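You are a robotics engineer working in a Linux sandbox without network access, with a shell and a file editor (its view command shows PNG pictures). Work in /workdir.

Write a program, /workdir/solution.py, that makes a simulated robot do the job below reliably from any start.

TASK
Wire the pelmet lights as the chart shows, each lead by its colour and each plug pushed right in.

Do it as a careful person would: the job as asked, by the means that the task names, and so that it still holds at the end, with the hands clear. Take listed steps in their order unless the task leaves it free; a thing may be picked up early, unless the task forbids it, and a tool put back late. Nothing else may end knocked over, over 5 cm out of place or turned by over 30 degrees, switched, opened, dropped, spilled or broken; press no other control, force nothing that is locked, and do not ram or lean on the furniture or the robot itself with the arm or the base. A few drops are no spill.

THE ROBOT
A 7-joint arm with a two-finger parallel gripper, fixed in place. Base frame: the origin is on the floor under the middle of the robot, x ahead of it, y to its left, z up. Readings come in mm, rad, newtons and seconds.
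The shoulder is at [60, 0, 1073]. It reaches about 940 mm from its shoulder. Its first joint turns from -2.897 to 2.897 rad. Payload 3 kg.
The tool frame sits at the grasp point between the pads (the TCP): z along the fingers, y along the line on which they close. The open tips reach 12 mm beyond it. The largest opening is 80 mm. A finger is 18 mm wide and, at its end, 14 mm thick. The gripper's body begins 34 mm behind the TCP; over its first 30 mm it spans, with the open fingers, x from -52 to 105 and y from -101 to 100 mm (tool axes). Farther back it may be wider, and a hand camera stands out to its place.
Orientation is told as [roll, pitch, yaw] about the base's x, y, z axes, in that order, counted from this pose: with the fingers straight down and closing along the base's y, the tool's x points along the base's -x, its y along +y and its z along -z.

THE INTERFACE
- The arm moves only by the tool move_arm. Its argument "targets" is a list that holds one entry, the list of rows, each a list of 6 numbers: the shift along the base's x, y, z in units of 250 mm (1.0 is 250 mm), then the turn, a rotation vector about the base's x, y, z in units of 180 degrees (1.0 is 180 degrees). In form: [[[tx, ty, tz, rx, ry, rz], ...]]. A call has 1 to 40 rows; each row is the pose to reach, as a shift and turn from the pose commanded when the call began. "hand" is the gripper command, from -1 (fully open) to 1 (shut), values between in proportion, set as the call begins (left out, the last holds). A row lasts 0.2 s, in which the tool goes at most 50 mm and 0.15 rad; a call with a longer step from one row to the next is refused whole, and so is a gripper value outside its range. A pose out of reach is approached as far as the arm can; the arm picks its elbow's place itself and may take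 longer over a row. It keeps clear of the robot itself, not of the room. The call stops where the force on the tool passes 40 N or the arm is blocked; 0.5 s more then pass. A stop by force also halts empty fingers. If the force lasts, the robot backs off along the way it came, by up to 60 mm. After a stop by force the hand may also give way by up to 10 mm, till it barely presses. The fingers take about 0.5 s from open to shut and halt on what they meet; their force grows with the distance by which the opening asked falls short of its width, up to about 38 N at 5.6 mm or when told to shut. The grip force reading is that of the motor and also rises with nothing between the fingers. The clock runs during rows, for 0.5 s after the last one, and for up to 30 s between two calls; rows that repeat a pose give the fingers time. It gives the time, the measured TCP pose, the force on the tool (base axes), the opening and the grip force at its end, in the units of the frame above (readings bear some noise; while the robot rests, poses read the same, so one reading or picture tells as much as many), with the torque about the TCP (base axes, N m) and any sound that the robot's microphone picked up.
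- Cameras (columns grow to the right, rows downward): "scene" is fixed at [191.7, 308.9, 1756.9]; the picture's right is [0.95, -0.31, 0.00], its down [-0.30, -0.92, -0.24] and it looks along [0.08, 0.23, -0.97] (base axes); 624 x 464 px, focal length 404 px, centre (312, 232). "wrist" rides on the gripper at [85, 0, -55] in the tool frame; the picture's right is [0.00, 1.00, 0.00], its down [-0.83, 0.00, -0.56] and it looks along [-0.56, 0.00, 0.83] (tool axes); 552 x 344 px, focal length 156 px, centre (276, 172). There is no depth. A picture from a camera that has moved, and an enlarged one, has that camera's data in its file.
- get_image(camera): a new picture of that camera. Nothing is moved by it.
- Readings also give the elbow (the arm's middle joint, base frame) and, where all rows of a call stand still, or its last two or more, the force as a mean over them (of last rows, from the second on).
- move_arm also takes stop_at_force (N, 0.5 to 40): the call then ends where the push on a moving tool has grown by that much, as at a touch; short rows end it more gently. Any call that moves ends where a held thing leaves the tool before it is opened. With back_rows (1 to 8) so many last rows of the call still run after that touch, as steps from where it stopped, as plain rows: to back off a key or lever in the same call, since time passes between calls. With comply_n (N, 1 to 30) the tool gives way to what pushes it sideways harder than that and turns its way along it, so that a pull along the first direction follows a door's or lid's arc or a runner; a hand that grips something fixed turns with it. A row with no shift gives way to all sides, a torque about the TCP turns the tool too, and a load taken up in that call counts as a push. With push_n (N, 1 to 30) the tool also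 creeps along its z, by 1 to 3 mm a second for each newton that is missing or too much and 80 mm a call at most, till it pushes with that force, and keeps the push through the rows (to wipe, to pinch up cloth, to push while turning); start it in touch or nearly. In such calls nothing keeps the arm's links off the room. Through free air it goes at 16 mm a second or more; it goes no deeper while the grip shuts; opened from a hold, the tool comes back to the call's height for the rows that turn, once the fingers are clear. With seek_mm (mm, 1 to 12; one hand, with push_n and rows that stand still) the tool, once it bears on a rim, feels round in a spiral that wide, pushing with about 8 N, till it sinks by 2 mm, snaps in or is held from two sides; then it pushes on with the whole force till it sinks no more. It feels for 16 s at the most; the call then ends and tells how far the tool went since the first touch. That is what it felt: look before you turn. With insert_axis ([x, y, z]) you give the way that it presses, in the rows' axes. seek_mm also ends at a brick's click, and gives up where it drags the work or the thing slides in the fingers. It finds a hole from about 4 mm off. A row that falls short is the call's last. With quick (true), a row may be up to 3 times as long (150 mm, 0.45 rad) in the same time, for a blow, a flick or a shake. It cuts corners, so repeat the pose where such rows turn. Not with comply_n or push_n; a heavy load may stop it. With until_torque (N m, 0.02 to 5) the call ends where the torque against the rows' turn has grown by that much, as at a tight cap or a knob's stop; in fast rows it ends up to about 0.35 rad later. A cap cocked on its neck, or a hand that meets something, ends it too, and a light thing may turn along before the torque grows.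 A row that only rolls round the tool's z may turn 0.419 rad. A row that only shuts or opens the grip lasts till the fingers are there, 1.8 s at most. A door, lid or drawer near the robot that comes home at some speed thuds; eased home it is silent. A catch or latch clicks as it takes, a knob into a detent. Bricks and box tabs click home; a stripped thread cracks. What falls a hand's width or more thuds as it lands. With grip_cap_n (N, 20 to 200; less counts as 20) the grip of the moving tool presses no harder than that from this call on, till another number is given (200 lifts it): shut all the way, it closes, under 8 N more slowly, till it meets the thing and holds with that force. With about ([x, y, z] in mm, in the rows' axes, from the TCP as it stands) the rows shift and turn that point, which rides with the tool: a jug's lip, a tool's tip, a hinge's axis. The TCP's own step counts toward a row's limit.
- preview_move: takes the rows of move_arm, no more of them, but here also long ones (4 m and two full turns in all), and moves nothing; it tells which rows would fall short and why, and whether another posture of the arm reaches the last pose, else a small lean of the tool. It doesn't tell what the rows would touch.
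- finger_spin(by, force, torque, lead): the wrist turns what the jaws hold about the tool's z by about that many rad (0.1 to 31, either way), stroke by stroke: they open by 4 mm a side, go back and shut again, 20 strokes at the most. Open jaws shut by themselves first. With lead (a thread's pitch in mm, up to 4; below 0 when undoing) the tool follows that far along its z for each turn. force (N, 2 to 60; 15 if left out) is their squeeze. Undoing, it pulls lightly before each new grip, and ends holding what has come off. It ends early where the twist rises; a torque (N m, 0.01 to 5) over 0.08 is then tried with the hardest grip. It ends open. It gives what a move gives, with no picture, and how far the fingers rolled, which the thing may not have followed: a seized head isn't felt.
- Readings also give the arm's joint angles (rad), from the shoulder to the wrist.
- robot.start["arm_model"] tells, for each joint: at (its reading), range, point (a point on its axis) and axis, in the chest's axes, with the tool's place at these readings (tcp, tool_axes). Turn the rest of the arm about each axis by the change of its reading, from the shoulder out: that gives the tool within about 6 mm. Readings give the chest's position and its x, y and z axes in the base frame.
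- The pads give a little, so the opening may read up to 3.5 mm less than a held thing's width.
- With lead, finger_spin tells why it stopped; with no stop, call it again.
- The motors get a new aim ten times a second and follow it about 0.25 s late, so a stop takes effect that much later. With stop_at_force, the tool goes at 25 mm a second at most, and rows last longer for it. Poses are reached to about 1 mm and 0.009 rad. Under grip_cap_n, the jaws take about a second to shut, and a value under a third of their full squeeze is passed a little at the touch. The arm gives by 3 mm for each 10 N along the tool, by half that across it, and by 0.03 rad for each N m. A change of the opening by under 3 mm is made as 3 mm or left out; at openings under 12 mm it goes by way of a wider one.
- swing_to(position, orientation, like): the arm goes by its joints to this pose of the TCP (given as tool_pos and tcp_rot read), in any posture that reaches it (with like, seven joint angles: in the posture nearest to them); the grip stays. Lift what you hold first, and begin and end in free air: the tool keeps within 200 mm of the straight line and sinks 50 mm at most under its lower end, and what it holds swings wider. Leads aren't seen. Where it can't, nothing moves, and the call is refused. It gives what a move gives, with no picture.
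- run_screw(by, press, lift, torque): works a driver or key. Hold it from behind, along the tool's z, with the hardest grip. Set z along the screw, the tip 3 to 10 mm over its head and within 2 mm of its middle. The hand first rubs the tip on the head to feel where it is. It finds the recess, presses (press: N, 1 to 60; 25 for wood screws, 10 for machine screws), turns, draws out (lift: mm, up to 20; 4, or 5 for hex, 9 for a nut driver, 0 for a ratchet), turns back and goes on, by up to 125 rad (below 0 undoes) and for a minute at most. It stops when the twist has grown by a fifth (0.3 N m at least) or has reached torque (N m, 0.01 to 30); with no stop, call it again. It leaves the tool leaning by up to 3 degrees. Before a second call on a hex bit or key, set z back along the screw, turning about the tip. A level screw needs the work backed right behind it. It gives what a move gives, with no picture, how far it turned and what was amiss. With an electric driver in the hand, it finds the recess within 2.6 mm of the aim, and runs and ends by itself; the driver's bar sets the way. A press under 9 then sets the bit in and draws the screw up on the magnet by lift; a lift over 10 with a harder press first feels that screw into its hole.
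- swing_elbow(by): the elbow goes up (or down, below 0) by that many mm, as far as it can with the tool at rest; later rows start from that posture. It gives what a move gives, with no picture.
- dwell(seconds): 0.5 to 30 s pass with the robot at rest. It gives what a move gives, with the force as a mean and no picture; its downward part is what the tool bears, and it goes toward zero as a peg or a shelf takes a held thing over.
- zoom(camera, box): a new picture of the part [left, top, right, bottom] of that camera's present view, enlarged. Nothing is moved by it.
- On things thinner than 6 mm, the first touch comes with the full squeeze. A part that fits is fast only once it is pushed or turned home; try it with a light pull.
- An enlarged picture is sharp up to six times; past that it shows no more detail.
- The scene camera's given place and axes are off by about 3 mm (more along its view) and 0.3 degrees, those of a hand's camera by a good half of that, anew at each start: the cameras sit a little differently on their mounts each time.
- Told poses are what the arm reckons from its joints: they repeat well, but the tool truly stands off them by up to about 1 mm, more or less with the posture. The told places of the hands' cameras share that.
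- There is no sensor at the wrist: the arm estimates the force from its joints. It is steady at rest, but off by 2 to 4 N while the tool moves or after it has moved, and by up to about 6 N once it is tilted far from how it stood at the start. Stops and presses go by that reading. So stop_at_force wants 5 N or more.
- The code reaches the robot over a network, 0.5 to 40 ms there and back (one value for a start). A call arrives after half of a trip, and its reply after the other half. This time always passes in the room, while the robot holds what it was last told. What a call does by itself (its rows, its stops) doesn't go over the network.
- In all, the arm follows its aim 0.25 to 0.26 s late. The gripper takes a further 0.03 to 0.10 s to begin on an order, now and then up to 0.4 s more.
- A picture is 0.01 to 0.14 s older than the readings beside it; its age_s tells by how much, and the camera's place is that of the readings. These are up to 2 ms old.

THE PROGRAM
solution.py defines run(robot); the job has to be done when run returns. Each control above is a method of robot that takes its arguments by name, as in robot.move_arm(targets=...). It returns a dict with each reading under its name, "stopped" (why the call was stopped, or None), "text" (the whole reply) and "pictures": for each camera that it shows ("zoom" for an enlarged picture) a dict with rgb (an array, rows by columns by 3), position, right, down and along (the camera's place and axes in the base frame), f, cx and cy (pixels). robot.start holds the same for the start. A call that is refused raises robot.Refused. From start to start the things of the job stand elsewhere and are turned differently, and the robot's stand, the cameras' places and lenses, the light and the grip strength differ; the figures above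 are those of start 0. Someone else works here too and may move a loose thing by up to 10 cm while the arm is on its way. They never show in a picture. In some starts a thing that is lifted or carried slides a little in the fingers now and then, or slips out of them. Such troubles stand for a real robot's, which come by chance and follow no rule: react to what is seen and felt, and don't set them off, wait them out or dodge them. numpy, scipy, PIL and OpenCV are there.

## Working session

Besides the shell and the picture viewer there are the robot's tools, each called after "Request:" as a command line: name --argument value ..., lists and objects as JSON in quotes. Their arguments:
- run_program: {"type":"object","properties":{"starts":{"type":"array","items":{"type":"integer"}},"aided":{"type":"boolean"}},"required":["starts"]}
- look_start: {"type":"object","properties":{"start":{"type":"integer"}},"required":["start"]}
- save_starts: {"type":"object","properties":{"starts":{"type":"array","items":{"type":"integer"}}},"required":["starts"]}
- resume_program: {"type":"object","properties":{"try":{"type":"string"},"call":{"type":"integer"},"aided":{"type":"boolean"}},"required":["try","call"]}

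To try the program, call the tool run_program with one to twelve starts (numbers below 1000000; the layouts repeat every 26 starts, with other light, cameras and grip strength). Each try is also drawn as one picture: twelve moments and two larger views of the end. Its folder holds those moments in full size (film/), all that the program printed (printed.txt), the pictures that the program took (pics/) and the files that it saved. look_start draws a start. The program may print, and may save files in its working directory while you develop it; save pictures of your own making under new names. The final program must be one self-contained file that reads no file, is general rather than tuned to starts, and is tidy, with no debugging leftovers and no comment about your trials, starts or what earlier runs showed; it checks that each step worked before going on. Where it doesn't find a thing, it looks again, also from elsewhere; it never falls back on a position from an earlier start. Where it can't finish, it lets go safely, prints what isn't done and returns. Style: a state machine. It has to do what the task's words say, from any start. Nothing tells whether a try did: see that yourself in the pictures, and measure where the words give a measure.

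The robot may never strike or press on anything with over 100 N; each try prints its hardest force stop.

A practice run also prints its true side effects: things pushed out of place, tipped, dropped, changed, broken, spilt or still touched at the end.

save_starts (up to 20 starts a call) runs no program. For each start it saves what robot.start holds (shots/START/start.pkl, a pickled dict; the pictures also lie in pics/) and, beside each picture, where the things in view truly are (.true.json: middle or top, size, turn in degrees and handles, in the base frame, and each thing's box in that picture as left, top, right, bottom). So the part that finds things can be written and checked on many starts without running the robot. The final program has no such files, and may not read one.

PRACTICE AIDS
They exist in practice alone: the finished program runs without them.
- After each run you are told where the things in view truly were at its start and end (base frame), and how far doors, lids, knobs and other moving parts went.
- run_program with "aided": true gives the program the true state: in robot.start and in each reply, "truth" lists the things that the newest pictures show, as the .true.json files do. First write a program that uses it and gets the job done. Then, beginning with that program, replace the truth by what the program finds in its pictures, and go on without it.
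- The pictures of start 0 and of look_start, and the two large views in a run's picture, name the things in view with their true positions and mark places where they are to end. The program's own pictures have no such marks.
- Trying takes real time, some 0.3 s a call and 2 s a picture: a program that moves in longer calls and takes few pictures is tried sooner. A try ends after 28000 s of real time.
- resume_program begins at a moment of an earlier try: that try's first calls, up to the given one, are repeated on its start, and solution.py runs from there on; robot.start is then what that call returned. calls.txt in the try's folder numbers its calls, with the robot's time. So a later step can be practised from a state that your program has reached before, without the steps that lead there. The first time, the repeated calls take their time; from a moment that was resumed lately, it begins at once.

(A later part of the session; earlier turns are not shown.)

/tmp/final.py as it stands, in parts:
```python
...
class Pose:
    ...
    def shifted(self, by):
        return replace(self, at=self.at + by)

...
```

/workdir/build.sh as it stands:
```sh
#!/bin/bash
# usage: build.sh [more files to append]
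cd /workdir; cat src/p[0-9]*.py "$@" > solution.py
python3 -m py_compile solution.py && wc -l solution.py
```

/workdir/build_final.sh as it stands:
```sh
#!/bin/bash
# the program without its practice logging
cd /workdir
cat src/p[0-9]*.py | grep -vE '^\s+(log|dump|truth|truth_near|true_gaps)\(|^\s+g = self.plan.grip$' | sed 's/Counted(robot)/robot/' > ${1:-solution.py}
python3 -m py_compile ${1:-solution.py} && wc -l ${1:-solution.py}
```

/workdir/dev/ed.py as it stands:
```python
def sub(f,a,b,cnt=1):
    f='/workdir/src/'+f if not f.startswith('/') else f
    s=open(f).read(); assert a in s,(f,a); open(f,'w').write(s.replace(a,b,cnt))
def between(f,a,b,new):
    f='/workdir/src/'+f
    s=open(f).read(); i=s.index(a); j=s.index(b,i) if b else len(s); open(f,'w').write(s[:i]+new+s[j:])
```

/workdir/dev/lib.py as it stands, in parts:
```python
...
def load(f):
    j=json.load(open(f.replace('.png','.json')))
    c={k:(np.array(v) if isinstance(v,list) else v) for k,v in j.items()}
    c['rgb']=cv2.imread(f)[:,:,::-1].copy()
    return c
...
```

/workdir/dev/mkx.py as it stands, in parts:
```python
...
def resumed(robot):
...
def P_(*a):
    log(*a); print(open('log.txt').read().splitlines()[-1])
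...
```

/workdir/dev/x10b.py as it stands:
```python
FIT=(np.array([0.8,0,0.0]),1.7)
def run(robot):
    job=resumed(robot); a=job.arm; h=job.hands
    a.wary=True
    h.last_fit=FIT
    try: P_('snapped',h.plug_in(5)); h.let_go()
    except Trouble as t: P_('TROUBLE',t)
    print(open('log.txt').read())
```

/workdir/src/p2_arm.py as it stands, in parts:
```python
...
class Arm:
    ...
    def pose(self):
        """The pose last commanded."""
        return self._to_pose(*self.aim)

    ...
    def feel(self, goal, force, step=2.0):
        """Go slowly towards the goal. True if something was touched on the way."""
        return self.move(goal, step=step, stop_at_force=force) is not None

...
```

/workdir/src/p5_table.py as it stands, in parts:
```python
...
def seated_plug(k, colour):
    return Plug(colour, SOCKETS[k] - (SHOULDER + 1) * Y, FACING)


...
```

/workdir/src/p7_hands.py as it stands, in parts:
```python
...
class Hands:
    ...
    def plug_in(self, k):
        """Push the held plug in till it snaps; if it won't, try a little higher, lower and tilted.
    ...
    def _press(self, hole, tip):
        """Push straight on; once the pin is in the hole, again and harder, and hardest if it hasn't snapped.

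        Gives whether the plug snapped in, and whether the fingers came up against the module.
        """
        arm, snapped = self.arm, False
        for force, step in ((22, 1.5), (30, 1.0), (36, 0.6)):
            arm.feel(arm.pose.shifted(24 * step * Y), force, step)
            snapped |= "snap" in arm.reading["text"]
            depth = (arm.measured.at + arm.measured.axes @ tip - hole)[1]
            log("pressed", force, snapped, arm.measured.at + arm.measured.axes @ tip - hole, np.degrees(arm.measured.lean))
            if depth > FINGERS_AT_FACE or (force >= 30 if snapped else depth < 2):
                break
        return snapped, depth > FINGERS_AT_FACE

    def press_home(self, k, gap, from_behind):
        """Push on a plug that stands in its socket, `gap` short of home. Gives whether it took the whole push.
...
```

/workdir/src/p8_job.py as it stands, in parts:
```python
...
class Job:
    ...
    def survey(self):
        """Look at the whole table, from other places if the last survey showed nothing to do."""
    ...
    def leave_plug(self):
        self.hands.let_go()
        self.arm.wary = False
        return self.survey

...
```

Request:
resume_program --try "044_start1809" --call 386 --aided true

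```text
start 1809: the program ran to its end; ended at 1369 s after 12 calls; force stops 0; side effects: pl yellow lead is still touched; picture: runs/049_start1809/film.png
truly, at the start (base frame, mm): black lead middle [655.0, 93.0, 743.0]; black plug middle [550.0, 213.0, 747.0], turned -120.0 degrees; black plug middle [588.0, 238.0, 747.0], turned 35.0 degrees; red lead middle [316.0, 351.0, 743.0]; red plug middle [432.0, 236.0, 747.0], turned 105.0 degrees; red plug middle [453.0, 278.0, 747.0], turned -66.0 degrees; blue lead middle [576.0, 61.0, 743.0]; blue plug middle [448.0, 156.0, 747.0], turned -144.0 degrees; blue plug middle [481.0, 189.0, 747.0], turned -130.0 degrees; yellow lead middle [304.0, 455.0, 743.0]; yellow plug middle [440.0, 388.0, 747.0], turned -33.0 degrees; yellow plug middle [467.0, 422.0, 747.0], turned 167.0 degrees; wiring chart middle [731.0, 483.0, 1013.0], turned -45.0 degrees
truly, at the end (base frame, mm): black lead middle [407.0, 323.0, 765.0]; black plug middle [484.0, 463.0, 790.0], turned 26.0 degrees; black plug middle [548.0, 398.0, 790.0], turned 24.0 degrees; red lead middle [319.0, 349.0, 743.0]; red plug middle [450.0, 249.0, 747.0], turned 161.0 degrees; red plug middle [453.0, 278.0, 747.0], turned -61.0 degrees; blue lead middle [403.0, 359.0, 766.0]; blue plug middle [378.0, 569.0, 790.0], turned 44.0 degrees; blue plug middle [614.0, 334.0, 790.0], turned 99.0 degrees; yellow lead middle [680.0, 196.0, 779.0]; yellow plug middle [644.0, 300.0, 789.0], turned 55.0 degrees; yellow plug middle [816.0, 131.0, 790.0], turned 174.0 degrees; wiring chart middle [731.0, 483.0, 1013.0], turned -45.0 degrees
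[10] snapped True
[12] TROUBLE the arm fell short
[6]    truth [5.2, -0.1, -8.9] tilt 86
[6] held None tip None hole [2.2, 0.0, 3.4]
[6] BLIND
[8] pressed 22 False [0.9, 7.6, 0.8] 25.10
[9] pressed 30 False [0.8, 9.3, 0.9] 24.81
[10]    <  ['heard: snap'] [-30.6, -21.6, 7.9]
[10] pressed 36 True [0.9, 11.6, -0.0] 24.41
[10] snapped True
[12] TROUBLE the arm fell short
```

```bash
cd /workdir && cat runs/049_start1809/joints.txt; cat runs/049_start1809/log.txt; ls runs/049_start1809/film runs/049_start1809/pics; python3 -c "
import pickle
S=pickle.load(open('shots/1809/start.pkl','rb')); print(S['arm_model']['range'])"
```

```text
1 dwell real 3 cpu 2 sim 1343.3 [0.628, 0.34, -0.119, 2.272, 0.977, 0.187, -1.197]
2 move_arm real 16 cpu 2 sim 1348.1 [0.546, 0.609, 0.003, 2.046, 1.045, 0.112, -1.258]
3 move_arm real 17 cpu 2 sim 1348.8 [0.546, 0.609, 0.003, 2.047, 1.044, 0.112, -1.258]
4 zoom real 18 cpu 2 sim None None
5 move_arm real 23 cpu 2 sim 1350.5 [0.494, 0.67, 0.068, 2.012, 1.089, 0.07, -1.325]
6 zoom real 24 cpu 2 sim None None
7 move_arm real 28 cpu 2 sim 1351.9 [0.529, 0.639, 0.026, 2.026, 1.051, 0.098, -1.271]
8 move_arm real 39 cpu 2 sim 1355.7 [0.6, 0.665, -0.051, 1.974, 1.035, 0.143, -1.222]
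9 move_arm real 46 cpu 2 sim 1358.8 [0.609, 0.668, -0.063, 1.969, 1.018, 0.154, -1.197]
10 move_arm real 59 cpu 2 sim 1364.3 [0.623, 0.677, -0.08, 1.958, 0.995, 0.164, -1.173]
11 move_arm real 64 cpu 2 sim 1366.9 [0.616, 0.674, -0.072, 1.963, 0.997, 0.159, -1.18]
12 move_arm real 70 cpu 2 sim 1369.0 [0.651, 0.599, -0.113, 2.009, 0.953, 0.178, -1.126]
[6]    truth [5.2, -0.1, -8.9] tilt 86
[6] held None tip None hole [2.2, 0.0, 3.4]
[6] BLIND
[8] pressed 22 False [0.9, 7.6, 0.8] 25.10
[9] pressed 30 False [0.8, 9.3, 0.9] 24.81
[10]    <  ['heard: snap'] [-30.6, -21.6, 7.9]
[10] pressed 36 True [0.9, 11.6, -0.0] 24.41
[10] snapped True
[12] TROUBLE the arm fell short
runs/049_start1809/film:
00_0s.png
01_40s.png
02_91s.png
03_133s.png
04_209s.png
05_314s.png
06_403s.png
07_570s.png
08_802s.png
09_1006s.png
10_1183s.png
11_1369s.png

runs/049_start1809/pics:
446_zoom.json
446_zoom.png
448_zoom.json
448_zoom.png
[[-2.86234, 2.86234], [-1.72788, 1.72788], [-2.86234, 2.86234], [0.10472, 3.03687], [-2.86234, 2.86234], [-0.57596, 3.12414], [-3.64774, 2.07694]]
```

View /workdir/runs/049_start1809/film.png

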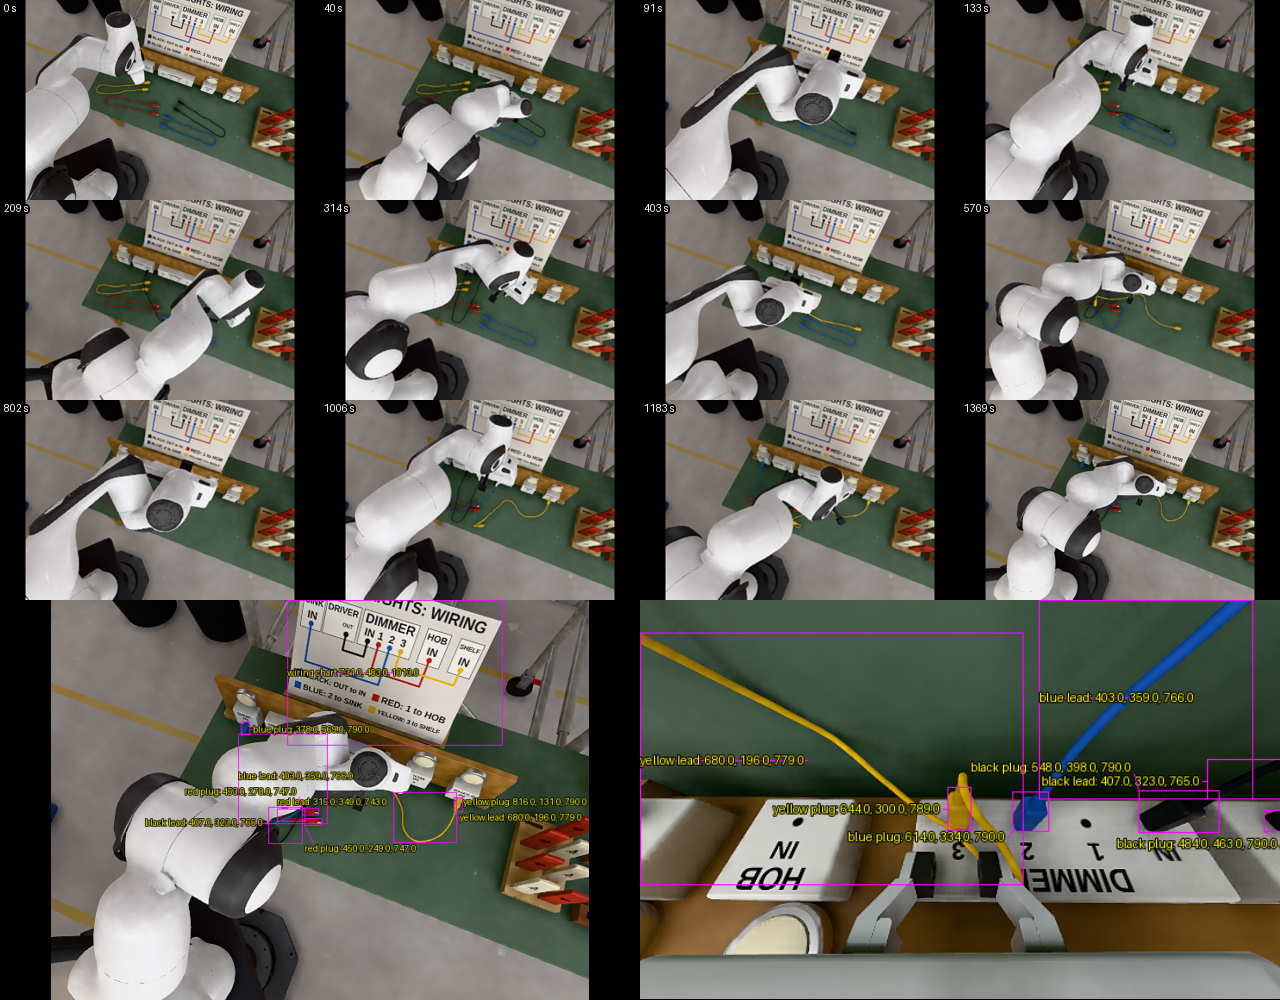

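```bash
cd /workdir && python3 - <<'E'
exec(open('dev/ed.py').read())
sub('p7_hands.py','arm.feel(arm.pose.shifted(24 * step * Y), force, step)','arm.feel(arm.pose.shifted(34 * step * Y), force, step)')
E
python3 dev/mkx.py 044_start1709 dev/x10b.py
```

```text
1847 solution.py
```

Request:
resume_program --try "044_start1709" --call 462 --aided true

```text
start 1709: the program ran to its end; ended at 1619 s after 11 calls; force stops 0; side effects: none; picture: runs/050_start1709/film.png
truly, at the start (base frame, mm): black lead middle [575.0, 449.0, 744.0]; black plug middle [436.0, 535.0, 747.0], turned -18.0 degrees; black plug middle [470.0, 560.0, 747.0], turned -53.0 degrees; red lead middle [122.0, 346.0, 743.0]; red plug middle [281.0, 354.0, 747.0], turned 113.0 degrees; red plug middle [272.0, 399.0, 747.0], turned -77.0 degrees; blue lead middle [577.0, 456.0, 744.0]; blue plug middle [413.0, 440.0, 747.0], turned -7.0 degrees; blue plug middle [427.0, 477.0, 747.0], turned -3.0 degrees; yellow lead middle [166.0, 577.0, 743.0]; yellow plug middle [311.0, 510.0, 747.0], turned -109.0 degrees; yellow plug middle [324.0, 554.0, 747.0], turned 97.0 degrees
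truly, at the end (base frame, mm): black lead middle [281.0, 423.0, 761.0]; black plug middle [215.0, 569.0, 790.0], turned -44.0 degrees; black plug middle [306.0, 570.0, 790.0], turned -142.0 degrees; red lead middle [476.0, 433.0, 778.0]; red plug middle [352.0, 569.0, 789.0], turned 105.0 degrees; red plug middle [560.0, 570.0, 790.0], turned 89.0 degrees; blue lead middle [583.0, 469.0, 743.0]; blue plug middle [424.0, 452.0, 747.0], turned 4.0 degrees; blue plug middle [427.0, 469.0, 747.0], turned -41.0 degrees; yellow lead middle [552.0, 454.0, 768.0]; yellow plug middle [685.0, 570.0, 790.0], turned 0.0 degrees; yellow plug middle [444.0, 570.0, 790.0], turned 0.0 degrees; wiring chart middle [375.0, 759.0, 1013.0], turned 0.0 degrees; heart board middle [895.0, 535.0, 824.0], turned 0.0 degrees
[9] snapped True
[6]    truth [5.8, -0.7, -7.6] tilt 91
[6] held (5.0,0.3,-3.8 h0 p9.4) tip [28.7, 0.3, 0.1] hole None
[6] BLIND
[8]    < stopped in row 17: the force on the tool changed by as much as was ask ['heard: snap'] [-6.3, -3.2, 0.4]
[8] pressed 22 True [-1.2, 8.9, -0.6] 24.52
[9] pressed 30 True [-1.1, 8.9, -0.6] 24.41
[9] snapped True
```

```bash
cd /workdir && cat > dev/x11.py <<'E'
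def run(robot):
    job=resumed(robot); a=job.arm; h=job.hands
    a.wary=True
    press=h._press
    def weak(hole,tip):
        a.feel(a.pose.shifted(24*Y),9,1.0); return False,True
    h._press=weak
    P_('snapped',h.plug_in(1)); h._press=press
    job.plugs_in[1]=seated_plug(1,'black')
    job.presses[1]=1
    s=job.leave_plug
    for _ in range(5):
        P_('state',s.__name__); s=s()
    P_('next',s.__name__,job.pressed_home)
    P_('by the sides',h.press_home(1,job.table.gaps[1],False)); job.leave_plug(); P_(job.survey().__name__)
    print(open('log.txt').read())
E
python3 dev/mkx.py 044_start1687 dev/x11.py
```

```text
1855 solution.py
```

Request:
resume_program --try "044_start1687" --call 80 --aided true

```text
start 1687: the program ran to its end; ended at 302 s after 44 calls; force stops 0; side effects: none; picture: runs/051_start1687/film.png
truly, at the start (base frame, mm): black lead middle [749.0, 25.0, 743.0]; black plug middle [693.0, 175.0, 747.0], turned 103.0 degrees; black plug middle [738.0, 184.0, 747.0], turned -40.0 degrees; red lead middle [340.0, 273.0, 743.0]; red plug middle [432.0, 142.0, 747.0], turned 55.0 degrees; red plug middle [465.0, 174.0, 747.0], turned -136.0 degrees; blue lead middle [630.0, -8.0, 743.0]; blue plug middle [494.0, 73.0, 747.0], turned -75.0 degrees; blue plug middle [522.0, 110.0, 747.0], turned 156.0 degrees; yellow lead middle [424.0, 427.0, 743.0]; yellow plug middle [504.0, 289.0, 747.0], turned -144.0 degrees; yellow plug middle [540.0, 318.0, 747.0], turned 61.0 degrees
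truly, at the end (base frame, mm): black lead middle [553.0, 110.0, 769.0]; black plug middle [520.0, 357.0, 790.0], turned 88.0 degrees; black plug middle [718.0, -92.0, 760.0], turned 51.0 degrees; red lead middle [340.0, 273.0, 743.0]; red plug middle [432.0, 142.0, 747.0], turned 55.0 degrees; red plug middle [465.0, 174.0, 747.0], turned 64.0 degrees; blue lead middle [629.0, -10.0, 743.0]; blue plug middle [494.0, 73.0, 747.0], turned 67.0 degrees; blue plug middle [522.0, 110.0, 747.0], turned -179.0 degrees; yellow lead middle [366.0, 351.0, 745.0]; yellow plug middle [472.0, 299.0, 749.0], turned 19.0 degrees; yellow plug middle [541.0, 317.0, 747.0], turned 99.0 degrees; wiring chart middle [763.0, 386.0, 1013.0], turned -45.0 degrees; heart board middle [933.0, -191.0, 824.0], turned -45.0 degrees; fir board middle [891.0, -233.0, 824.0], turned -45.0 degrees; heart board middle [976.0, -148.0, 824.0], turned -45.0 degrees
[8] snapped False
[8] state leave_plug
[10] state survey
[16] state press_home
[22] state leave_plug
[24] state survey
[30] next choose {1}
[36] by the sides False
[44] choose
[6]    truth [5.2, -0.8, -7.8] tilt 89
[6] held (5.0,-1.0,-5.6 h0 p-0.5) tip [29.0, -1.0, -5.8] hole [-0.2, 0.0, 0.1]
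[8] snapped False
[8] state leave_plug
[10] state survey
[12]    true gaps {1: 4.8}
[14]    true gaps {1: 4.8}
[16]    true gaps {1: 4.8}
[16] SURVEY 1 black(302.6,-190.8,7.0 h1 p0.0) red(-69.0,-182.0,7.0 h-0 p0.0) red(-70.6,-227.8,7.0 h-3 p0.0) blue(22.3,-232.7,7.0 h-173 p-0.0) blue(15.9,-187.4,7.0 h-178 p-0.0) yellow(-115.7,-26.9,7.0 h8 p0.0) yellow(-152.2,-88.3,7.0 h64 p0.0)
[16] gaps {0: None, 1: 4.0, 2: None, 3: None, 4: None, 5: None, 6: None, 7: None}
[16] strays 10
[16] state press_home
[16] PRESS 1
[21]    < stopped in row 13: the force on the tool changed by as much as was ask ['heard: snap'] [-2.5, -5.1, 1.6]
[21] pressed 22 True [-1.1, 13.0, -1.0] 24.58
[22] pressed 30 True [-1.4, 13.3, -0.9] 24.18
[22] state leave_plug
[24] state survey
[26]    true gaps {1: -0.2}
[28]    true gaps {1: -0.2}
[30]    true gaps {1: -0.2}
[30] SURVEY 2 black(304.2,-191.8,7.0 h3 p0.0) red(-70.2,-227.8,7.0 h-1 p0.0) red(-68.1,-182.2,7.0 h-3 p0.0) blue(16.5,-186.6,7.0 h-174 p-0.0) blue(22.7,-232.8,7.0 h-172 p-0.0) yellow(-115.6,-27.2,7.0 h10 p0.0) yellow(-151.5,-87.6,7.0 h63 p0.0)
[30] gaps {0: None, 1: np.float64(0.0), 2: None, 3: None, 4: None, 5: None, 6: None, 7: None}
[30] strays 1
[30] next choose {1}
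[34] shut 13.40 -0.56
[35] pressed 22 False [-1.1, 10.6, -0.3] 25.78
[36] pressed 30 False [-1.1, 16.3, -1.3] 25.27
[36] by the sides False
[40]    true gaps {1: -0.9}
[42]    true gaps {1: -0.9}
[44]    true gaps {1: -0.9}
[44] SURVEY 3 black(301.0,-191.9,7.0 h5 p0.0) red(-68.1,-182.0,7.0 h-4 p0.0) red(-69.8,-227.7,7.0 h-2 p0.0) blue(23.0,-232.7,7.0 h-174 p-0.0) blue(16.7,-186.4,7.0 h-174 p-0.0) yellow(-115.6,-27.4,7.0 h10 p0.0) yellow(-151.4,-87.2,7.0 h64 p0.0)
[44] gaps {0: None, 1: np.float64(0.0), 2: None, 3: None, 4: None, 5: None, 6: None, 7: None}
[44] strays 2
[44] choose
```

```bash
cd /workdir && ./build_final.sh && python3 dev/lint.py; awk 'length>120' solution.py | wc -l; grep -nE "log\(|truth|Counted|open\(" solution.py; cp solution.py old/solution_052.py; rm -rf old/src_052; cp -r src old/src_052; python3 -c "print([n%26 for n in (2081,2111,2143,2181,2209,2225,2255,2264,2297,2327,2357,2386)])"; diff old/src_044/p8_job.py src/p8_job.py
```

```text
1710 solution.py
undefined []
0
617:    best = found[np.log(np.maximum(found.max(2), 0.01)).sum(1).argmax()]
[1, 5, 11, 23, 25, 15, 19, 2, 9, 13, 17, 20]
94,98c94
<         if arm.jolted:
<             log("JOLTED")
<             self.pressed_home.clear()
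<             self.presses = [0] * len(SOCKETS)
<         self.shakes, arm.wary, arm.jolted = 0, False, False
---
>         self.shakes, arm.wary = 0, False
145a142
>         self.snagged.clear()
157,158c154,156
<         except Trouble:
<             self.snagged.add(self.plan.grip.colour)
---
>         except Trouble as trouble:
>             if not isinstance(trouble, OutOfReach):
>                 self.snagged.add(self.plan.grip.colour)
171c169
<         self.attempts[colour] = 0
---
>         self.attempts[colour] = self.presses[k] = 0
180c178
<         if self.hands.press_home(k, self.table.gaps[k]):
---
>         if self.hands.press_home(k, self.table.gaps[k], from_behind=self.presses[k] == 2):
```

Request:
run_program --starts '[2081,2111,2143,2181,2209,2225,2255,2264,2297,2327,2357,2386]'

```text
start 2081: the program ran to its end; ended at 1097 s after 361 calls; force stops 0; side effects: none; picture: runs/052_start2081/film.png
truly, at the start (base frame, mm): black lead middle [691.0, 159.0, 743.0]; black plug middle [548.0, 230.0, 747.0], turned -98.0 degrees; black plug middle [575.0, 268.0, 747.0], turned 57.0 degrees; red lead middle [304.0, 315.0, 743.0]; red plug middle [439.0, 231.0, 747.0], turned 78.0 degrees; red plug middle [458.0, 273.0, 747.0], turned -112.0 degrees; blue lead middle [622.0, 88.0, 743.0]; blue plug middle [480.0, 161.0, 747.0], turned -134.0 degrees; blue plug middle [507.0, 198.0, 747.0], turned -120.0 degrees; yellow lead middle [395.0, 414.0, 743.0]; yellow plug middle [498.0, 292.0, 747.0], turned -134.0 degrees; yellow plug middle [528.0, 326.0, 747.0], turned 71.0 degrees
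truly, at the end (base frame, mm): black lead middle [418.0, 314.0, 758.0]; black plug middle [484.0, 463.0, 790.0], turned 41.0 degrees; black plug middle [548.0, 399.0, 790.0], turned 37.0 degrees; red lead middle [552.0, 191.0, 758.0]; red plug middle [728.0, 219.0, 790.0], turned -82.0 degrees; red plug middle [581.0, 366.0, 790.0], turned 135.0 degrees; blue lead middle [414.0, 373.0, 766.0]; blue plug middle [613.0, 334.0, 790.0], turned 119.0 degrees; blue plug middle [378.0, 569.0, 790.0], turned 135.0 degrees; yellow lead middle [629.0, 115.0, 758.0]; yellow plug middle [816.0, 131.0, 790.0], turned -108.0 degrees; yellow plug middle [646.0, 301.0, 790.0], turned -63.0 degrees; wiring chart middle [731.0, 483.0, 1013.0], turned -45.0 degrees; heart board middle [898.0, -85.0, 824.0], turned -45.0 degrees; fir board middle [856.0, -127.0, 824.0], turned -45.0 degrees; heart board middle [940.0, -42.0, 824.0], turned -45.0 degrees
Step carry did not work: the arm fell short
All leads are wired as the chart shows, and each plug is right in.

start 2111: the program ran to its end; ended at 1104 s after 385 calls; force stops 0; side effects: none; picture: runs/052_start2111/film.png
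truly, at the start (base frame, mm): black lead middle [511.0, 555.0, 743.0]; black plug middle [369.0, 482.0, 747.0], turned -44.0 degrees; black plug middle [354.0, 526.0, 747.0], turned 110.0 degrees; red lead middle [110.0, 383.0, 743.0]; red plug middle [268.0, 361.0, 747.0], turned 50.0 degrees; red plug middle [268.0, 407.0, 747.0], turned -131.0 degrees; blue lead middle [578.0, 335.0, 743.0]; blue plug middle [419.0, 338.0, 747.0], turned -108.0 degrees; blue plug middle [426.0, 384.0, 747.0], turned -94.0 degrees; yellow lead middle [30.0, 448.0, 743.0]; yellow plug middle [184.0, 487.0, 747.0], turned -106.0 degrees; yellow plug middle [167.0, 529.0, 747.0], turned 146.0 degrees; wiring chart middle [330.0, 756.0, 1013.0], turned 0.0 degrees
truly, at the end (base frame, mm): black lead middle [250.0, 426.0, 758.0]; black plug middle [165.0, 570.0, 790.0], turned 95.0 degrees; black plug middle [256.0, 570.0, 790.0], turned 107.0 degrees; red lead middle [389.0, 434.0, 762.0]; red plug middle [302.0, 570.0, 790.0], turned 76.0 degrees; red plug middle [510.0, 570.0, 790.0], turned -81.0 degrees; blue lead middle [181.0, 459.0, 758.0]; blue plug middle [348.0, 570.0, 790.0], turned -110.0 degrees; blue plug middle [15.0, 570.0, 790.0], turned 125.0 degrees; yellow lead middle [514.0, 426.0, 759.0]; yellow plug middle [635.0, 570.0, 790.0], turned -57.0 degrees; yellow plug middle [394.0, 570.0, 790.0], turned -89.0 degrees; wiring chart middle [330.0, 756.0, 1013.0], turned 0.0 degrees; heart board middle [845.0, 475.0, 824.0], turned 0.0 degrees; fir board middle [845.0, 415.0, 824.0], turned 0.0 degrees; heart board middle [845.0, 535.0, 824.0], turned 0.0 degrees
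Step plug_in did not work: the plug does not snap in
All leads are wired as the chart shows, and each plug is right in.

start 2143: the program ran to its end; ended at 1300 s after 443 calls; force stops 0; side effects: none; picture: runs/052_start2143/film.png
truly, at the start (base frame, mm): black lead middle [43.0, -705.0, 743.0]; black plug middle [175.0, -617.0, 747.0], turned 143.0 degrees; black plug middle [195.0, -658.0, 747.0], turned -63.0 degrees; red lead middle [272.0, -230.0, 742.0]; red plug middle [219.0, -381.0, 747.0], turned 163.0 degrees; red plug middle [264.0, -389.0, 747.0], turned 164.0 degrees; blue lead middle [-83.0, -676.0, 743.0]; blue plug middle [19.0, -554.0, 747.0], turned 123.0 degrees; blue plug middle [50.0, -589.0, 747.0], turned 137.0 degrees; yellow lead middle [337.0, -398.0, 743.0]; yellow plug middle [239.0, -528.0, 747.0], turned 79.0 degrees; yellow plug middle [283.0, -539.0, 747.0], turned 78.0 degrees
truly, at the end (base frame, mm): black lead middle [258.0, -402.0, 761.0]; black plug middle [328.0, -548.0, 790.0], turned 172.0 degrees; black plug middle [392.0, -484.0, 790.0], turned 133.0 degrees; red lead middle [113.0, -560.0, 764.0]; red plug middle [148.0, -728.0, 790.0], turned 178.0 degrees; red plug middle [295.0, -581.0, 790.0], turned 43.0 degrees; blue lead middle [287.0, -402.0, 766.0]; blue plug middle [498.0, -378.0, 790.0], turned -48.0 degrees; blue plug middle [263.0, -613.0, 790.0], turned 122.0 degrees; yellow lead middle [42.0, -633.0, 771.0]; yellow plug middle [60.0, -816.0, 790.0], turned 92.0 degrees; yellow plug middle [230.0, -646.0, 790.0], turned 7.0 degrees; wiring chart middle [413.0, -731.0, 1013.0], turned -135.0 degrees
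Step take did not work: the blue plug is not where it was seen
Step take did not work: the fingers shut to 0 mm, which is not what they were to hold
Step take did not work: a finger came down on something
All leads are wired as the chart shows, and each plug is right in.

start 2181: the program ran to its end; ended at 1794 s after 557 calls; force stops 0; side effects: none; picture: runs/052_start2181/film.png
truly, at the start (base frame, mm): black lead middle [749.0, 25.0, 743.0]; black plug middle [693.0, 175.0, 747.0], turned 103.0 degrees; black plug middle [738.0, 184.0, 747.0], turned -40.0 degrees; red lead middle [340.0, 273.0, 743.0]; red plug middle [432.0, 142.0, 747.0], turned 55.0 degrees; red plug middle [465.0, 174.0, 747.0], turned -136.0 degrees; blue lead middle [630.0, -8.0, 743.0]; blue plug middle [494.0, 73.0, 747.0], turned -75.0 degrees; blue plug middle [522.0, 110.0, 747.0], turned 156.0 degrees; yellow lead middle [424.0, 427.0, 743.0]; yellow plug middle [504.0, 289.0, 747.0], turned -144.0 degrees; yellow plug middle [540.0, 318.0, 747.0], turned 61.0 degrees; wiring chart middle [763.0, 386.0, 1013.0], turned -45.0 degrees
truly, at the end (base frame, mm): black lead middle [457.0, 213.0, 761.0]; black plug middle [519.0, 357.0, 790.0], turned -14.0 degrees; black plug middle [584.0, 293.0, 790.0], turned -45.0 degrees; red lead middle [581.0, 90.0, 768.0]; red plug middle [763.0, 113.0, 790.0], turned -91.0 degrees; red plug middle [616.0, 260.0, 790.0], turned 135.0 degrees; blue lead middle [442.0, 256.0, 762.0]; blue plug middle [649.0, 228.0, 790.0], turned -102.0 degrees; blue plug middle [413.0, 463.0, 790.0], turned -25.0 degrees; yellow lead middle [669.0, 4.0, 759.0]; yellow plug middle [852.0, 25.0, 790.0], turned -153.0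 degrees; yellow plug middle [681.0, 195.0, 790.0], turned 10.0 degrees; wiring chart middle [763.0, 386.0, 1013.0], turned -45.0 degrees; heart board middle [933.0, -191.0, 824.0], turned -45.0 degrees; fir board middle [891.0, -233.0, 824.0], turned -45.0 degrees; heart board middle [976.0, -148.0, 824.0], turned -45.0 degrees
Step take did not work: the black plug lies out of reach
Step take did not work: the black plug lies out of reach
Step take did not work: a finger came down on something
All leads are wired as the chart shows, and each plug is right in.

start 2209: the program ran to its end; ended at 1480 s after 483 calls; force stops 1, the hardest at 40 N; side effects: none; picture: runs/052_start2209/film.png
truly, at the start (base frame, mm): black lead middle [525.0, 399.0, 743.0]; black plug middle [365.0, 400.0, 747.0], turned -71.0 degrees; black plug middle [372.0, 446.0, 747.0], turned 83.0 degrees; red lead middle [98.0, 392.0, 743.0]; red plug middle [224.0, 295.0, 747.0], turned 72.0 degrees; red plug middle [247.0, 335.0, 747.0], turned -118.0 degrees; blue lead middle [599.0, 303.0, 743.0]; blue plug middle [440.0, 288.0, 747.0], turned -102.0 degrees; blue plug middle [442.0, 334.0, 747.0], turned -87.0 degrees; yellow lead middle [113.0, 533.0, 743.0]; yellow plug middle [229.0, 424.0, 747.0], turned -127.0 degrees; yellow plug middle [255.0, 462.0, 747.0], turned 78.0 degrees; wiring chart middle [325.0, 709.0, 1013.0], turned 0.0 degrees
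truly, at the end (base frame, mm): black lead middle [217.0, 367.0, 758.0]; black plug middle [165.0, 520.0, 790.0], turned 75.0 degrees; black plug middle [256.0, 520.0, 790.0], turned 80.0 degrees; red lead middle [396.0, 372.0, 775.0]; red plug middle [302.0, 520.0, 790.0], turned -111.0 degrees; red plug middle [510.0, 520.0, 790.0], turned -144.0 degrees; blue lead middle [192.0, 395.0, 762.0]; blue plug middle [348.0, 520.0, 790.0], turned 180.0 degrees; blue plug middle [15.0, 520.0, 790.0], turned 51.0 degrees; yellow lead middle [515.0, 379.0, 763.0]; yellow plug middle [635.0, 520.0, 790.0], turned 0.0 degrees; yellow plug middle [394.0, 520.0, 790.0], turned 76.0 degrees; wiring chart middle [325.0, 709.0, 1013.0], turned 0.0 degrees
Step take did not work: the black plug lies out of reach
Step take did not work: the fingers shut to 0 mm, which is not what they were to hold
Step plug_in did not work: the plug does not snap in
All leads are wired as the chart shows, and each plug is right in.

start 2225: the program ran to its end; ended at 1359 s after 413 calls; force stops 0; side effects: none; picture: runs/052_start2225/film.png
truly, at the start (base frame, mm): black lead middle [655.0, 94.0, 743.0]; black plug middle [549.0, 213.0, 747.0], turned -120.0 degrees; black plug middle [588.0, 238.0, 747.0], turned 35.0 degrees; red lead middle [316.0, 352.0, 743.0]; red plug middle [432.0, 236.0, 747.0], turned 105.0 degrees; red plug middle [453.0, 279.0, 747.0], turned -66.0 degrees; blue lead middle [576.0, 61.0, 743.0]; blue plug middle [448.0, 156.0, 747.0], turned -144.0 degrees; blue plug middle [481.0, 189.0, 747.0], turned -130.0 degrees; yellow lead middle [304.0, 455.0, 743.0]; yellow plug middle [440.0, 388.0, 747.0], turned -33.0 degrees;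 yellow plug middle [467.0, 422.0, 747.0], turned 167.0 degrees; fir board middle [856.0, -127.0, 824.0], turned -45.0 degrees
truly, at the end (base frame, mm): black lead middle [412.0, 319.0, 759.0]; black plug middle [484.0, 463.0, 790.0], turned 27.0 degrees; black plug middle [548.0, 399.0, 790.0], turned 54.0 degrees; red lead middle [561.0, 182.0, 769.0]; red plug middle [728.0, 219.0, 790.0], turned -45.0 degrees; red plug middle [581.0, 366.0, 790.0], turned -83.0 degrees; blue lead middle [411.0, 360.0, 767.0]; blue plug middle [613.0, 334.0, 790.0], turned 113.0 degrees; blue plug middle [378.0, 569.0, 790.0], turned -95.0 degrees; yellow lead middle [638.0, 136.0, 759.0]; yellow plug middle [646.0, 301.0, 790.0], turned -45.0 degrees; yellow plug middle [816.0, 131.0, 790.0], turned -61.0 degrees; wiring chart middle [731.0, 484.0, 1013.0], turned -45.0 degrees; heart board middle [898.0, -84.0, 824.0], turned -45.0 degrees; fir board middle [856.0, -127.0, 824.0], turned -45.0 degrees; heart board middle [940.0, -42.0, 824.0], turned -45.0 degrees
Step carry did not work: the arm fell short
All leads are wired as the chart shows, and each plug is right in.

start 2255: the program ran to its end; ended at 1695 s after 509 calls; force stops 0; side effects: none; picture: runs/052_start2255/film.png
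truly, at the start (base frame, mm): black lead middle [575.0, 449.0, 744.0]; black plug middle [436.0, 535.0, 747.0], turned -18.0 degrees; black plug middle [470.0, 560.0, 747.0], turned -53.0 degrees; red lead middle [122.0, 346.0, 743.0]; red plug middle [281.0, 354.0, 747.0], turned 113.0 degrees; red plug middle [272.0, 399.0, 747.0], turned -77.0 degrees; blue lead middle [577.0, 456.0, 744.0]; blue plug middle [413.0, 440.0, 747.0], turned -7.0 degrees; blue plug middle [427.0, 477.0, 747.0], turned -3.0 degrees; yellow lead middle [166.0, 577.0, 743.0]; yellow plug middle [311.0, 510.0, 747.0], turned -109.0 degrees; yellow plug middle [324.0, 554.0, 747.0], turned 97.0 degrees
truly, at the end (base frame, mm): black lead middle [255.0, 420.0, 757.0]; black plug middle [215.0, 570.0, 790.0], turned -40.0 degrees; black plug middle [306.0, 569.0, 789.0], turned -179.0 degrees; red lead middle [423.0, 429.0, 763.0]; red plug middle [559.0, 569.0, 790.0], turned -71.0 degrees; red plug middle [352.0, 569.0, 790.0], turned -79.0 degrees; blue lead middle [230.0, 466.0, 759.0]; blue plug middle [398.0, 570.0, 790.0], turned 73.0 degrees; blue plug middle [65.0, 570.0, 790.0], turned 3.0 degrees; yellow lead middle [564.0, 426.0, 760.0]; yellow plug middle [685.0, 570.0, 790.0], turned -176.0 degrees; yellow plug middle [444.0, 570.0, 790.0], turned -69.0 degrees; wiring chart middle [375.0, 759.0, 1013.0], turned 0.0 degrees
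Step plug_in did not work: the plug sits askew in the fingers
Step carry did not work: stopped in row 10: the force on the tool changed by as much as was asked; the commanded pose now lies on the row's line, as far along as the tool got
Step plug_in did not work: the plug sits askew in the fingers
All leads are wired as the chart shows, and each plug is right in.

start 2264: the program ran to its end; ended at 1275 s after 425 calls; force stops 1, the hardest at 40 N; side effects: none; picture: runs/052_start2264/film.png
truly, at the start (base frame, mm): black lead middle [562.0, 521.0, 744.0]; black plug middle [403.0, 536.0, 747.0], turned -26.0 degrees; black plug middle [414.0, 580.0, 747.0], turned -46.0 degrees; red lead middle [150.0, 315.0, 726.0]; red plug middle [290.0, 385.0, 747.0], turned 28.0 degrees; red plug middle [262.0, 422.0, 747.0], turned -27.0 degrees; blue lead middle [517.0, 484.0, 743.0]; blue plug middle [395.0, 382.0, 747.0], turned -62.0 degrees; blue plug middle [370.0, 421.0, 747.0], turned -81.0 degrees; yellow lead middle [89.0, 483.0, 743.0]; yellow plug middle [248.0, 478.0, 747.0], turned -86.0 degrees; yellow plug middle [243.0, 524.0, 747.0], turned 120.0 degrees
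truly, at the end (base frame, mm): black lead middle [205.0, 467.0, 760.0]; black plug middle [256.0, 620.0, 790.0], turned -79.0 degrees; black plug middle [165.0, 620.0, 790.0], turned -90.0 degrees; red lead middle [414.0, 483.0, 778.0]; red plug middle [510.0, 620.0, 790.0], turned -118.0 degrees; red plug middle [302.0, 620.0, 790.0], turned 156.0 degrees; blue lead middle [181.0, 493.0, 761.0]; blue plug middle [15.0, 620.0, 790.0], turned 18.0 degrees; blue plug middle [348.0, 619.0, 789.0], turned 103.0 degrees; yellow lead middle [515.0, 490.0, 759.0]; yellow plug middle [394.0, 620.0, 790.0], turned -81.0 degrees; yellow plug middle [635.0, 619.0, 789.0], turned -75.0 degrees; wiring chart middle [325.0, 809.0, 1013.0], turned 0.0 degrees
Step plug_in did not work: stopped in row 2: the force on the tool changed by as much as was asked; the commanded pose now lies on the row's line, as far along as the tool got
All leads are wired as the chart shows, and each plug is right in.

start 2297: the program ran to its end; ended at 1340 s after 431 calls; force stops 0; side effects: none; picture: runs/052_start2297/film.png
truly, at the start (base frame, mm): black lead middle [605.0, 591.0, 743.0]; black plug middle [446.0, 605.0, 747.0], turned -76.0 degrees; black plug middle [456.0, 650.0, 747.0], turned 78.0 degrees; red lead middle [0.0, 471.0, 744.0]; red plug middle [157.0, 437.0, 747.0], turned 144.0 degrees; red plug middle [158.0, 484.0, 747.0], turned -2.0 degrees; blue lead middle [463.0, 458.0, 743.0]; blue plug middle [316.0, 397.0, 747.0], turned -85.0 degrees; blue plug middle [305.0, 442.0, 747.0], turned -70.0 degrees; yellow lead middle [101.0, 516.0, 743.0]; yellow plug middle [250.0, 578.0, 747.0], turned 132.0 degrees; yellow plug middle [223.0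, 615.0, 747.0], turned 124.0 degrees
truly, at the end (base frame, mm): black lead middle [224.0, 468.0, 756.0]; black plug middle [165.0, 620.0, 790.0], turned 78.0 degrees; black plug middle [256.0, 620.0, 789.0], turned 96.0 degrees; red lead middle [414.0, 475.0, 759.0]; red plug middle [302.0, 620.0, 790.0], turned 180.0 degrees; red plug middle [510.0, 620.0, 790.0], turned -68.0 degrees; blue lead middle [180.0, 494.0, 761.0]; blue plug middle [348.0, 620.0, 790.0], turned -74.0 degrees; blue plug middle [15.0, 620.0, 790.0], turned 37.0 degrees; yellow lead middle [520.0, 486.0, 782.0]; yellow plug middle [635.0, 619.0, 790.0], turned -73.0 degrees; yellow plug middle [394.0, 620.0, 790.0], turned -71.0 degrees; wiring chart middle [325.0, 809.0, 1013.0], turned 0.0 degrees
Step take did not work: the black plug is not where it was seen
Step plug_in did not work: stopped in row 2: the force on the tool changed by as much as was asked; the commanded pose now lies on the row's line, as far along as the tool got
All leads are wired as the chart shows, and each plug is right in.

start 2327: the program ran to its end; ended at 1420 s after 448 calls; force stops 1, the hardest at 42 N; side effects: none; picture: runs/052_start2327/film.png
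truly, at the start (base frame, mm): black lead middle [595.0, 549.0, 743.0]; black plug middle [438.0, 576.0, 747.0], turned -81.0 degrees; black plug middle [452.0, 619.0, 747.0], turned 74.0 degrees; red lead middle [126.0, 441.0, 743.0]; red plug middle [269.0, 372.0, 747.0], turned -5.0 degrees; red plug middle [284.0, 415.0, 747.0], turned -164.0 degrees; blue lead middle [580.0, 360.0, 742.0]; blue plug middle [434.0, 423.0, 747.0], turned 64.0 degrees; blue plug middle [458.0, 463.0, 747.0], turned 54.0 degrees; yellow lead middle [106.0, 535.0, 743.0]; yellow plug middle [265.0, 529.0, 747.0], turned -138.0 degrees; yellow plug middle [260.0, 574.0, 747.0], turned 32.0 degrees
truly, at the end (base frame, mm): black lead middle [220.0, 467.0, 759.0]; black plug middle [165.0, 620.0, 790.0], turned 84.0 degrees; black plug middle [256.0, 620.0, 790.0], turned -152.0 degrees; red lead middle [407.0, 472.0, 760.0]; red plug middle [510.0, 620.0, 790.0], turned -51.0 degrees; red plug middle [302.0, 620.0, 790.0], turned -86.0 degrees; blue lead middle [182.0, 489.0, 761.0]; blue plug middle [15.0, 620.0, 790.0], turned 49.0 degrees; blue plug middle [348.0, 620.0, 790.0], turned 180.0 degrees; yellow lead middle [524.0, 478.0, 759.0]; yellow plug middle [635.0, 620.0, 790.0], turned -63.0 degrees; yellow plug middle [394.0, 619.0, 790.0], turned -47.0 degrees; wiring chart middle [318.0, 802.0, 1013.0], turned 0.0 degrees; heart board middle [845.0, 525.0, 824.0], turned 0.0 degrees; fir board middle [845.0, 465.0, 824.0], turned 0.0 degrees; heart board middle [845.0, 585.0, 824.0], turned 0.0 degrees
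Step plug_in did not work: stopped in row 3: the force on the tool changed by as much as was asked; the commanded pose now lies on the row's line, as far along as the tool got
Step plug_in did not work: the arm fell short
Step take did not work: a finger came down on something
All leads are wired as the chart shows, and each plug is right in.

start 2357: the program ran to its end; ended at 1260 s after 422 calls; force stops 0; side effects: none; picture: runs/052_start2357/film.png
truly, at the start (base frame, mm): black lead middle [528.0, 546.0, 743.0]; black plug middle [369.0, 550.0, 747.0], turned -72.0 degrees; black plug middle [376.0, 595.0, 747.0], turned 82.0 degrees; red lead middle [29.0, 531.0, 743.0]; red plug middle [151.0, 428.0, 747.0], turned 110.0 degrees; red plug middle [175.0, 467.0, 747.0], turned -117.0 degrees; blue lead middle [565.0, 405.0, 743.0]; blue plug middle [405.0, 409.0, 747.0], turned -109.0 degrees; blue plug middle [413.0, 454.0, 747.0], turned -94.0 degrees; yellow lead middle [155.0, 480.0, 747.0]; yellow plug middle [310.0, 453.0, 747.0], turned -168.0 degrees; yellow plug middle [311.0, 498.0, 747.0], turned -162.0 degrees
truly, at the end (base frame, mm): black lead middle [212.0, 467.0, 756.0]; black plug middle [165.0, 620.0, 789.0], turned 70.0 degrees; black plug middle [256.0, 620.0, 789.0], turned 91.0 degrees; red lead middle [423.0, 473.0, 766.0]; red plug middle [302.0, 620.0, 789.0], turned 100.0 degrees; red plug middle [510.0, 620.0, 790.0], turned 113.0 degrees; blue lead middle [194.0, 500.0, 760.0]; blue plug middle [15.0, 619.0, 790.0], turned -32.0 degrees; blue plug middle [348.0, 620.0, 790.0], turned 144.0 degrees; yellow lead middle [514.0, 474.0, 760.0]; yellow plug middle [635.0, 620.0, 790.0],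 turned -70.0 degrees; yellow plug middle [394.0, 620.0, 790.0], turned -64.0 degrees; wiring chart middle [325.0, 809.0, 1013.0], turned 0.0 degrees; heart board middle [845.0, 525.0, 824.0], turned 0.0 degrees; fir board middle [845.0, 465.0, 824.0], turned 0.0 degrees; heart board middle [845.0, 585.0, 824.0], turned 0.0 degrees
Step take did not work: the fingers shut to 18 mm, which is not what they were to hold
Step take did not work: the fingers shut to 15 mm, which is not what they were to hold
Step carry did not work: stopped in row 8: the force on the tool changed by as much as was asked; the commanded pose now lies on the row's line, as far along as the tool got
All leads are wired as the chart shows, and each plug is right in.

start 2386: the program ran to its end; ended at 1452 s after 469 calls; force stops 1, the hardest at 40 N; side effects: none; picture: runs/052_start2386/film.png
truly, at the start (base frame, mm): black lead middle [539.0, 608.0, 743.0]; black plug middle [387.0, 657.0, 747.0], turned -19.0 degrees; black plug middle [407.0, 698.0, 747.0], turned -178.0 degrees; red lead middle [38.0, 545.0, 743.0]; red plug middle [179.0, 470.0, 747.0], turned 82.0 degrees; red plug middle [194.0, 513.0, 747.0], turned -108.0 degrees; blue lead middle [461.0, 576.0, 744.0]; blue plug middle [308.0, 537.0, 747.0], turned -91.0 degrees; blue plug middle [303.0, 580.0, 747.0], turned -112.0 degrees; yellow lead middle [19.0, 650.0, 743.0]; yellow plug middle [168.0, 608.0, 747.0], turned 171.0 degrees; yellow plug middle [179.0, 652.0, 747.0], turned 165.0 degrees
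truly, at the end (base frame, mm): black lead middle [181.0, 519.0, 758.0]; black plug middle [115.0, 670.0, 790.0], turned 52.0 degrees; black plug middle [206.0, 670.0, 790.0], turned 69.0 degrees; red lead middle [330.0, 537.0, 769.0]; red plug middle [252.0, 670.0, 790.0], turned 180.0 degrees; red plug middle [460.0, 670.0, 790.0], turned -73.0 degrees; blue lead middle [136.0, 541.0, 760.0]; blue plug middle [-35.0, 670.0, 790.0], turned 38.0 degrees; blue plug middle [298.0, 669.0, 790.0], turned 72.0 degrees; yellow lead middle [472.0, 549.0, 761.0]; yellow plug middle [585.0, 670.0, 790.0], turned 2.0 degrees; yellow plug middle [344.0, 670.0, 790.0], turned -75.0 degrees; wiring chart middle [275.0, 859.0, 1013.0], turned 0.0 degrees
Step take did not work: the fingers shut to 20 mm, which is not what they were to hold
Step take did not work: the red plug lies out of reach
All leads are wired as the chart shows, and each plug is right in.
```

```bash
cd /workdir && for d in runs/052_*; do cmp solution.py $d/solution.py || echo DIFFERS $d; done; python3 dev/lint.py; grep -nE "^\s+log\(|truth|Counted|open\(|pickle" solution.py; grep -n "#" solution.py | grep -v -- "-----" | cut -c1-150; python3 - <<'E'
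import numpy as np
# true end positions from the run's reply, in the chart's order: SINK, OUT, IN, 1, 2, 3, HOB, SHELF
# (blue, black, black, red, blue, yellow, red, yellow)
R={
2081:[(378,569,790),(484,463,790),(548,399,790),(581,366,790),(613,334,790),(646,301,790),(728,219,790),(816,131,790)],
2111:[(15,570,790),(165,570,790),(256,570,790),(302,570,790),(348,570,790),(394,570,790),(510,570,790),(635,570,790)],
2143:[(498,-378,790),(392,-484,790),(328,-548,790),(295,-581,790),(263,-613,790),(230,-646,790),(148,-728,790),(60,-816,790)],
2181:[(413,463,790),(519,357,790),(584,293,790),(616,260,790),(649,228,790),(681,195,790),(763,113,790),(852,25,790)],
2209:[(15,520,790),(165,520,790),(256,520,790),(302,520,790),(348,520,790),(394,520,790),(510,520,790),(635,520,790)],
2225:[(378,569,790),(484,463,790),(548,399,790),(581,366,790),(613,334,790),(646,301,790),(728,219,790),(816,131,790)],
2255:[(65,570,790),(215,570,790),(306,569,789),(352,569,790),(398,570,790),(444,570,790),(559,569,790),(685,570,790)],
2264:[(15,620,790),(165,620,790),(256,620,790),(302,620,790),(348,619,789),(394,620,790),(510,620,790),(635,619,789)],
2297:[(15,620,790),(165,620,790),(256,620,789),(302,620,790),(348,620,790),(394,620,790),(510,620,790),(635,619,790)],
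2327:[(15,620,790),(165,620,790),(256,620,790),(302,620,790),(348,620,790),(394,619,790),(510,620,790),(635,620,790)],
2357:[(15,619,790),(165,620,789),(256,620,789),(302,620,789),(348,620,790),(394,620,790),(510,620,790),(635,620,790)],
2386:[(-35,670,790),(115,670,790),(206,670,790),(252,670,790),(298,669,790),(344,670,790),(460,670,790),(585,670,790)]}
xs=np.array([-310,-160,-69,-23,23,69,185,310.])
for s,P in R.items():
    P=np.array(P,float); d=P[-1,:2]-P[0,:2]; a=np.round(np.arctan2(d[1],d[0])/(np.pi/4))*np.pi/4
    u,v=np.array([np.cos(a),np.sin(a)]),np.array([-np.sin(a),np.cos(a)])
    along=P[:,:2]@u-xs; depth=P[:,:2]@v
    print(s,'off its socket %.1f mm, short of the deepest plug %.1f mm'%(np.abs(along-np.median(along)).max(),depth.max()-depth.min()))
from PIL import Image, ImageDraw
S=Image.new('RGB',(1920,4*400))
for k,s in enumerate(R):
    im=Image.open(f'runs/052_start{s}/film.png').convert('RGB'); w,h=im.size
    im=im.crop((0,600,640,h)).resize((640,400)); ImageDraw.Draw(im).text((3,3),str(s),fill=(255,255,0)); S.paste(im,(k%3*640,k//3*400))
S.save('/tmp/ends.png')
E
cat runs/052_*/printed.txt | grep "did not work" | cut -c1-75 | sed -E 's/(black|red|blue|yellow)/X/; s/[0-9]+/N/' | sort | uniq -c | sort -rn
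```

```text
undefined []
25:# The board as it is built. Its place and each socket are measured before use.
33:# A plug, along its axis from the middle of its body: shoulder, pin tip, end of the strain relief.
39:# The grip for plugging in: the hand leans back from the pin, so that it passes over the modules' top
40:# edge while its camera, which trails behind, still clears the table.
264:        self.wary = False  # a lead is, or may be, on the hand: a light pull stops it
492:OVER_ALL = BENCH_HEIGHT + 510  # a height at which the hand clears all that stands on the bench
493:# Where the hand looks at the sockets from: x, y, z, and its turn and lean in degrees.
764:RIGHT_IN = 1.3  # the widest gap at which a plug counts as pushed right in
957:STIFF_LENGTH = 66.0  # held this near its plug, a cable carries the plug without sagging much
958:LEVEL = Pose(0, 0.0, LEAN).axes  # turns the axes of a well held plug into the tool's
1083:    # Where to take hold
1133:    # Where to set a plug down
1154:    # Whole plans
1265:CABLE, PLUG, PLUG_ON_EDGE = (0.8, 7), (11.5, 14.8), (17.2, 19)  # the openings at which the fingers hold them
1267:FINGERS_AT_FACE = 14.5  # how deep a well held plug's tip would be as the fingertips reach the module
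1306:        self.last_fit = None  # of the last plug that snapped in: the hole's offset, and the plug's to the side
2081 off its socket 0.6 mm, short of the deepest plug 0.0 mm
2111 off its socket 0.0 mm, short of the deepest plug 0.0 mm
2143 off its socket 0.6 mm, short of the deepest plug 0.0 mm
2181 off its socket 0.1 mm, short of the deepest plug 0.7 mm
2209 off its socket 0.0 mm, short of the deepest plug 0.0 mm
2225 off its socket 0.6 mm, short of the deepest plug 0.0 mm
2255 off its socket 1.0 mm, short of the deepest plug 1.0 mm
2264 off its socket 0.0 mm, short of the deepest plug 1.0 mm
2297 off its socket 0.0 mm, short of the deepest plug 1.0 mm
2327 off its socket 0.0 mm, short of the deepest plug 1.0 mm
2357 off its socket 0.0 mm, short of the deepest plug 1.0 mm
2386 off its socket 0.0 mm, short of the deepest plug 1.0 mm
      4 Step take did not work: the X plug lies out of reach
      3 Step take did not work: the fingers shut to N mm, which is not what they w
      3 Step take did not work: a finger came down on something
      3 Step plug_in did not work: stopped in row N: the force on the tool changed 
      2 Step take did not work: the fingers shut to N mm, which is not what they we
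      2 Step take did not work: the X plug is not where it was seen
      2 Step plug_in did not work: the plug sits askew in the fingers
      2 Step plug_in did not work: the plug does not snap in
      2 Step carry did not work: the arm fell short
      1 Step plug_in did not work: the arm fell short
      1 Step carry did not work: stopped in row N: the force on the tool changed by
      1 Step carry did not work: stopped in row N: the force on the tool changed b
```

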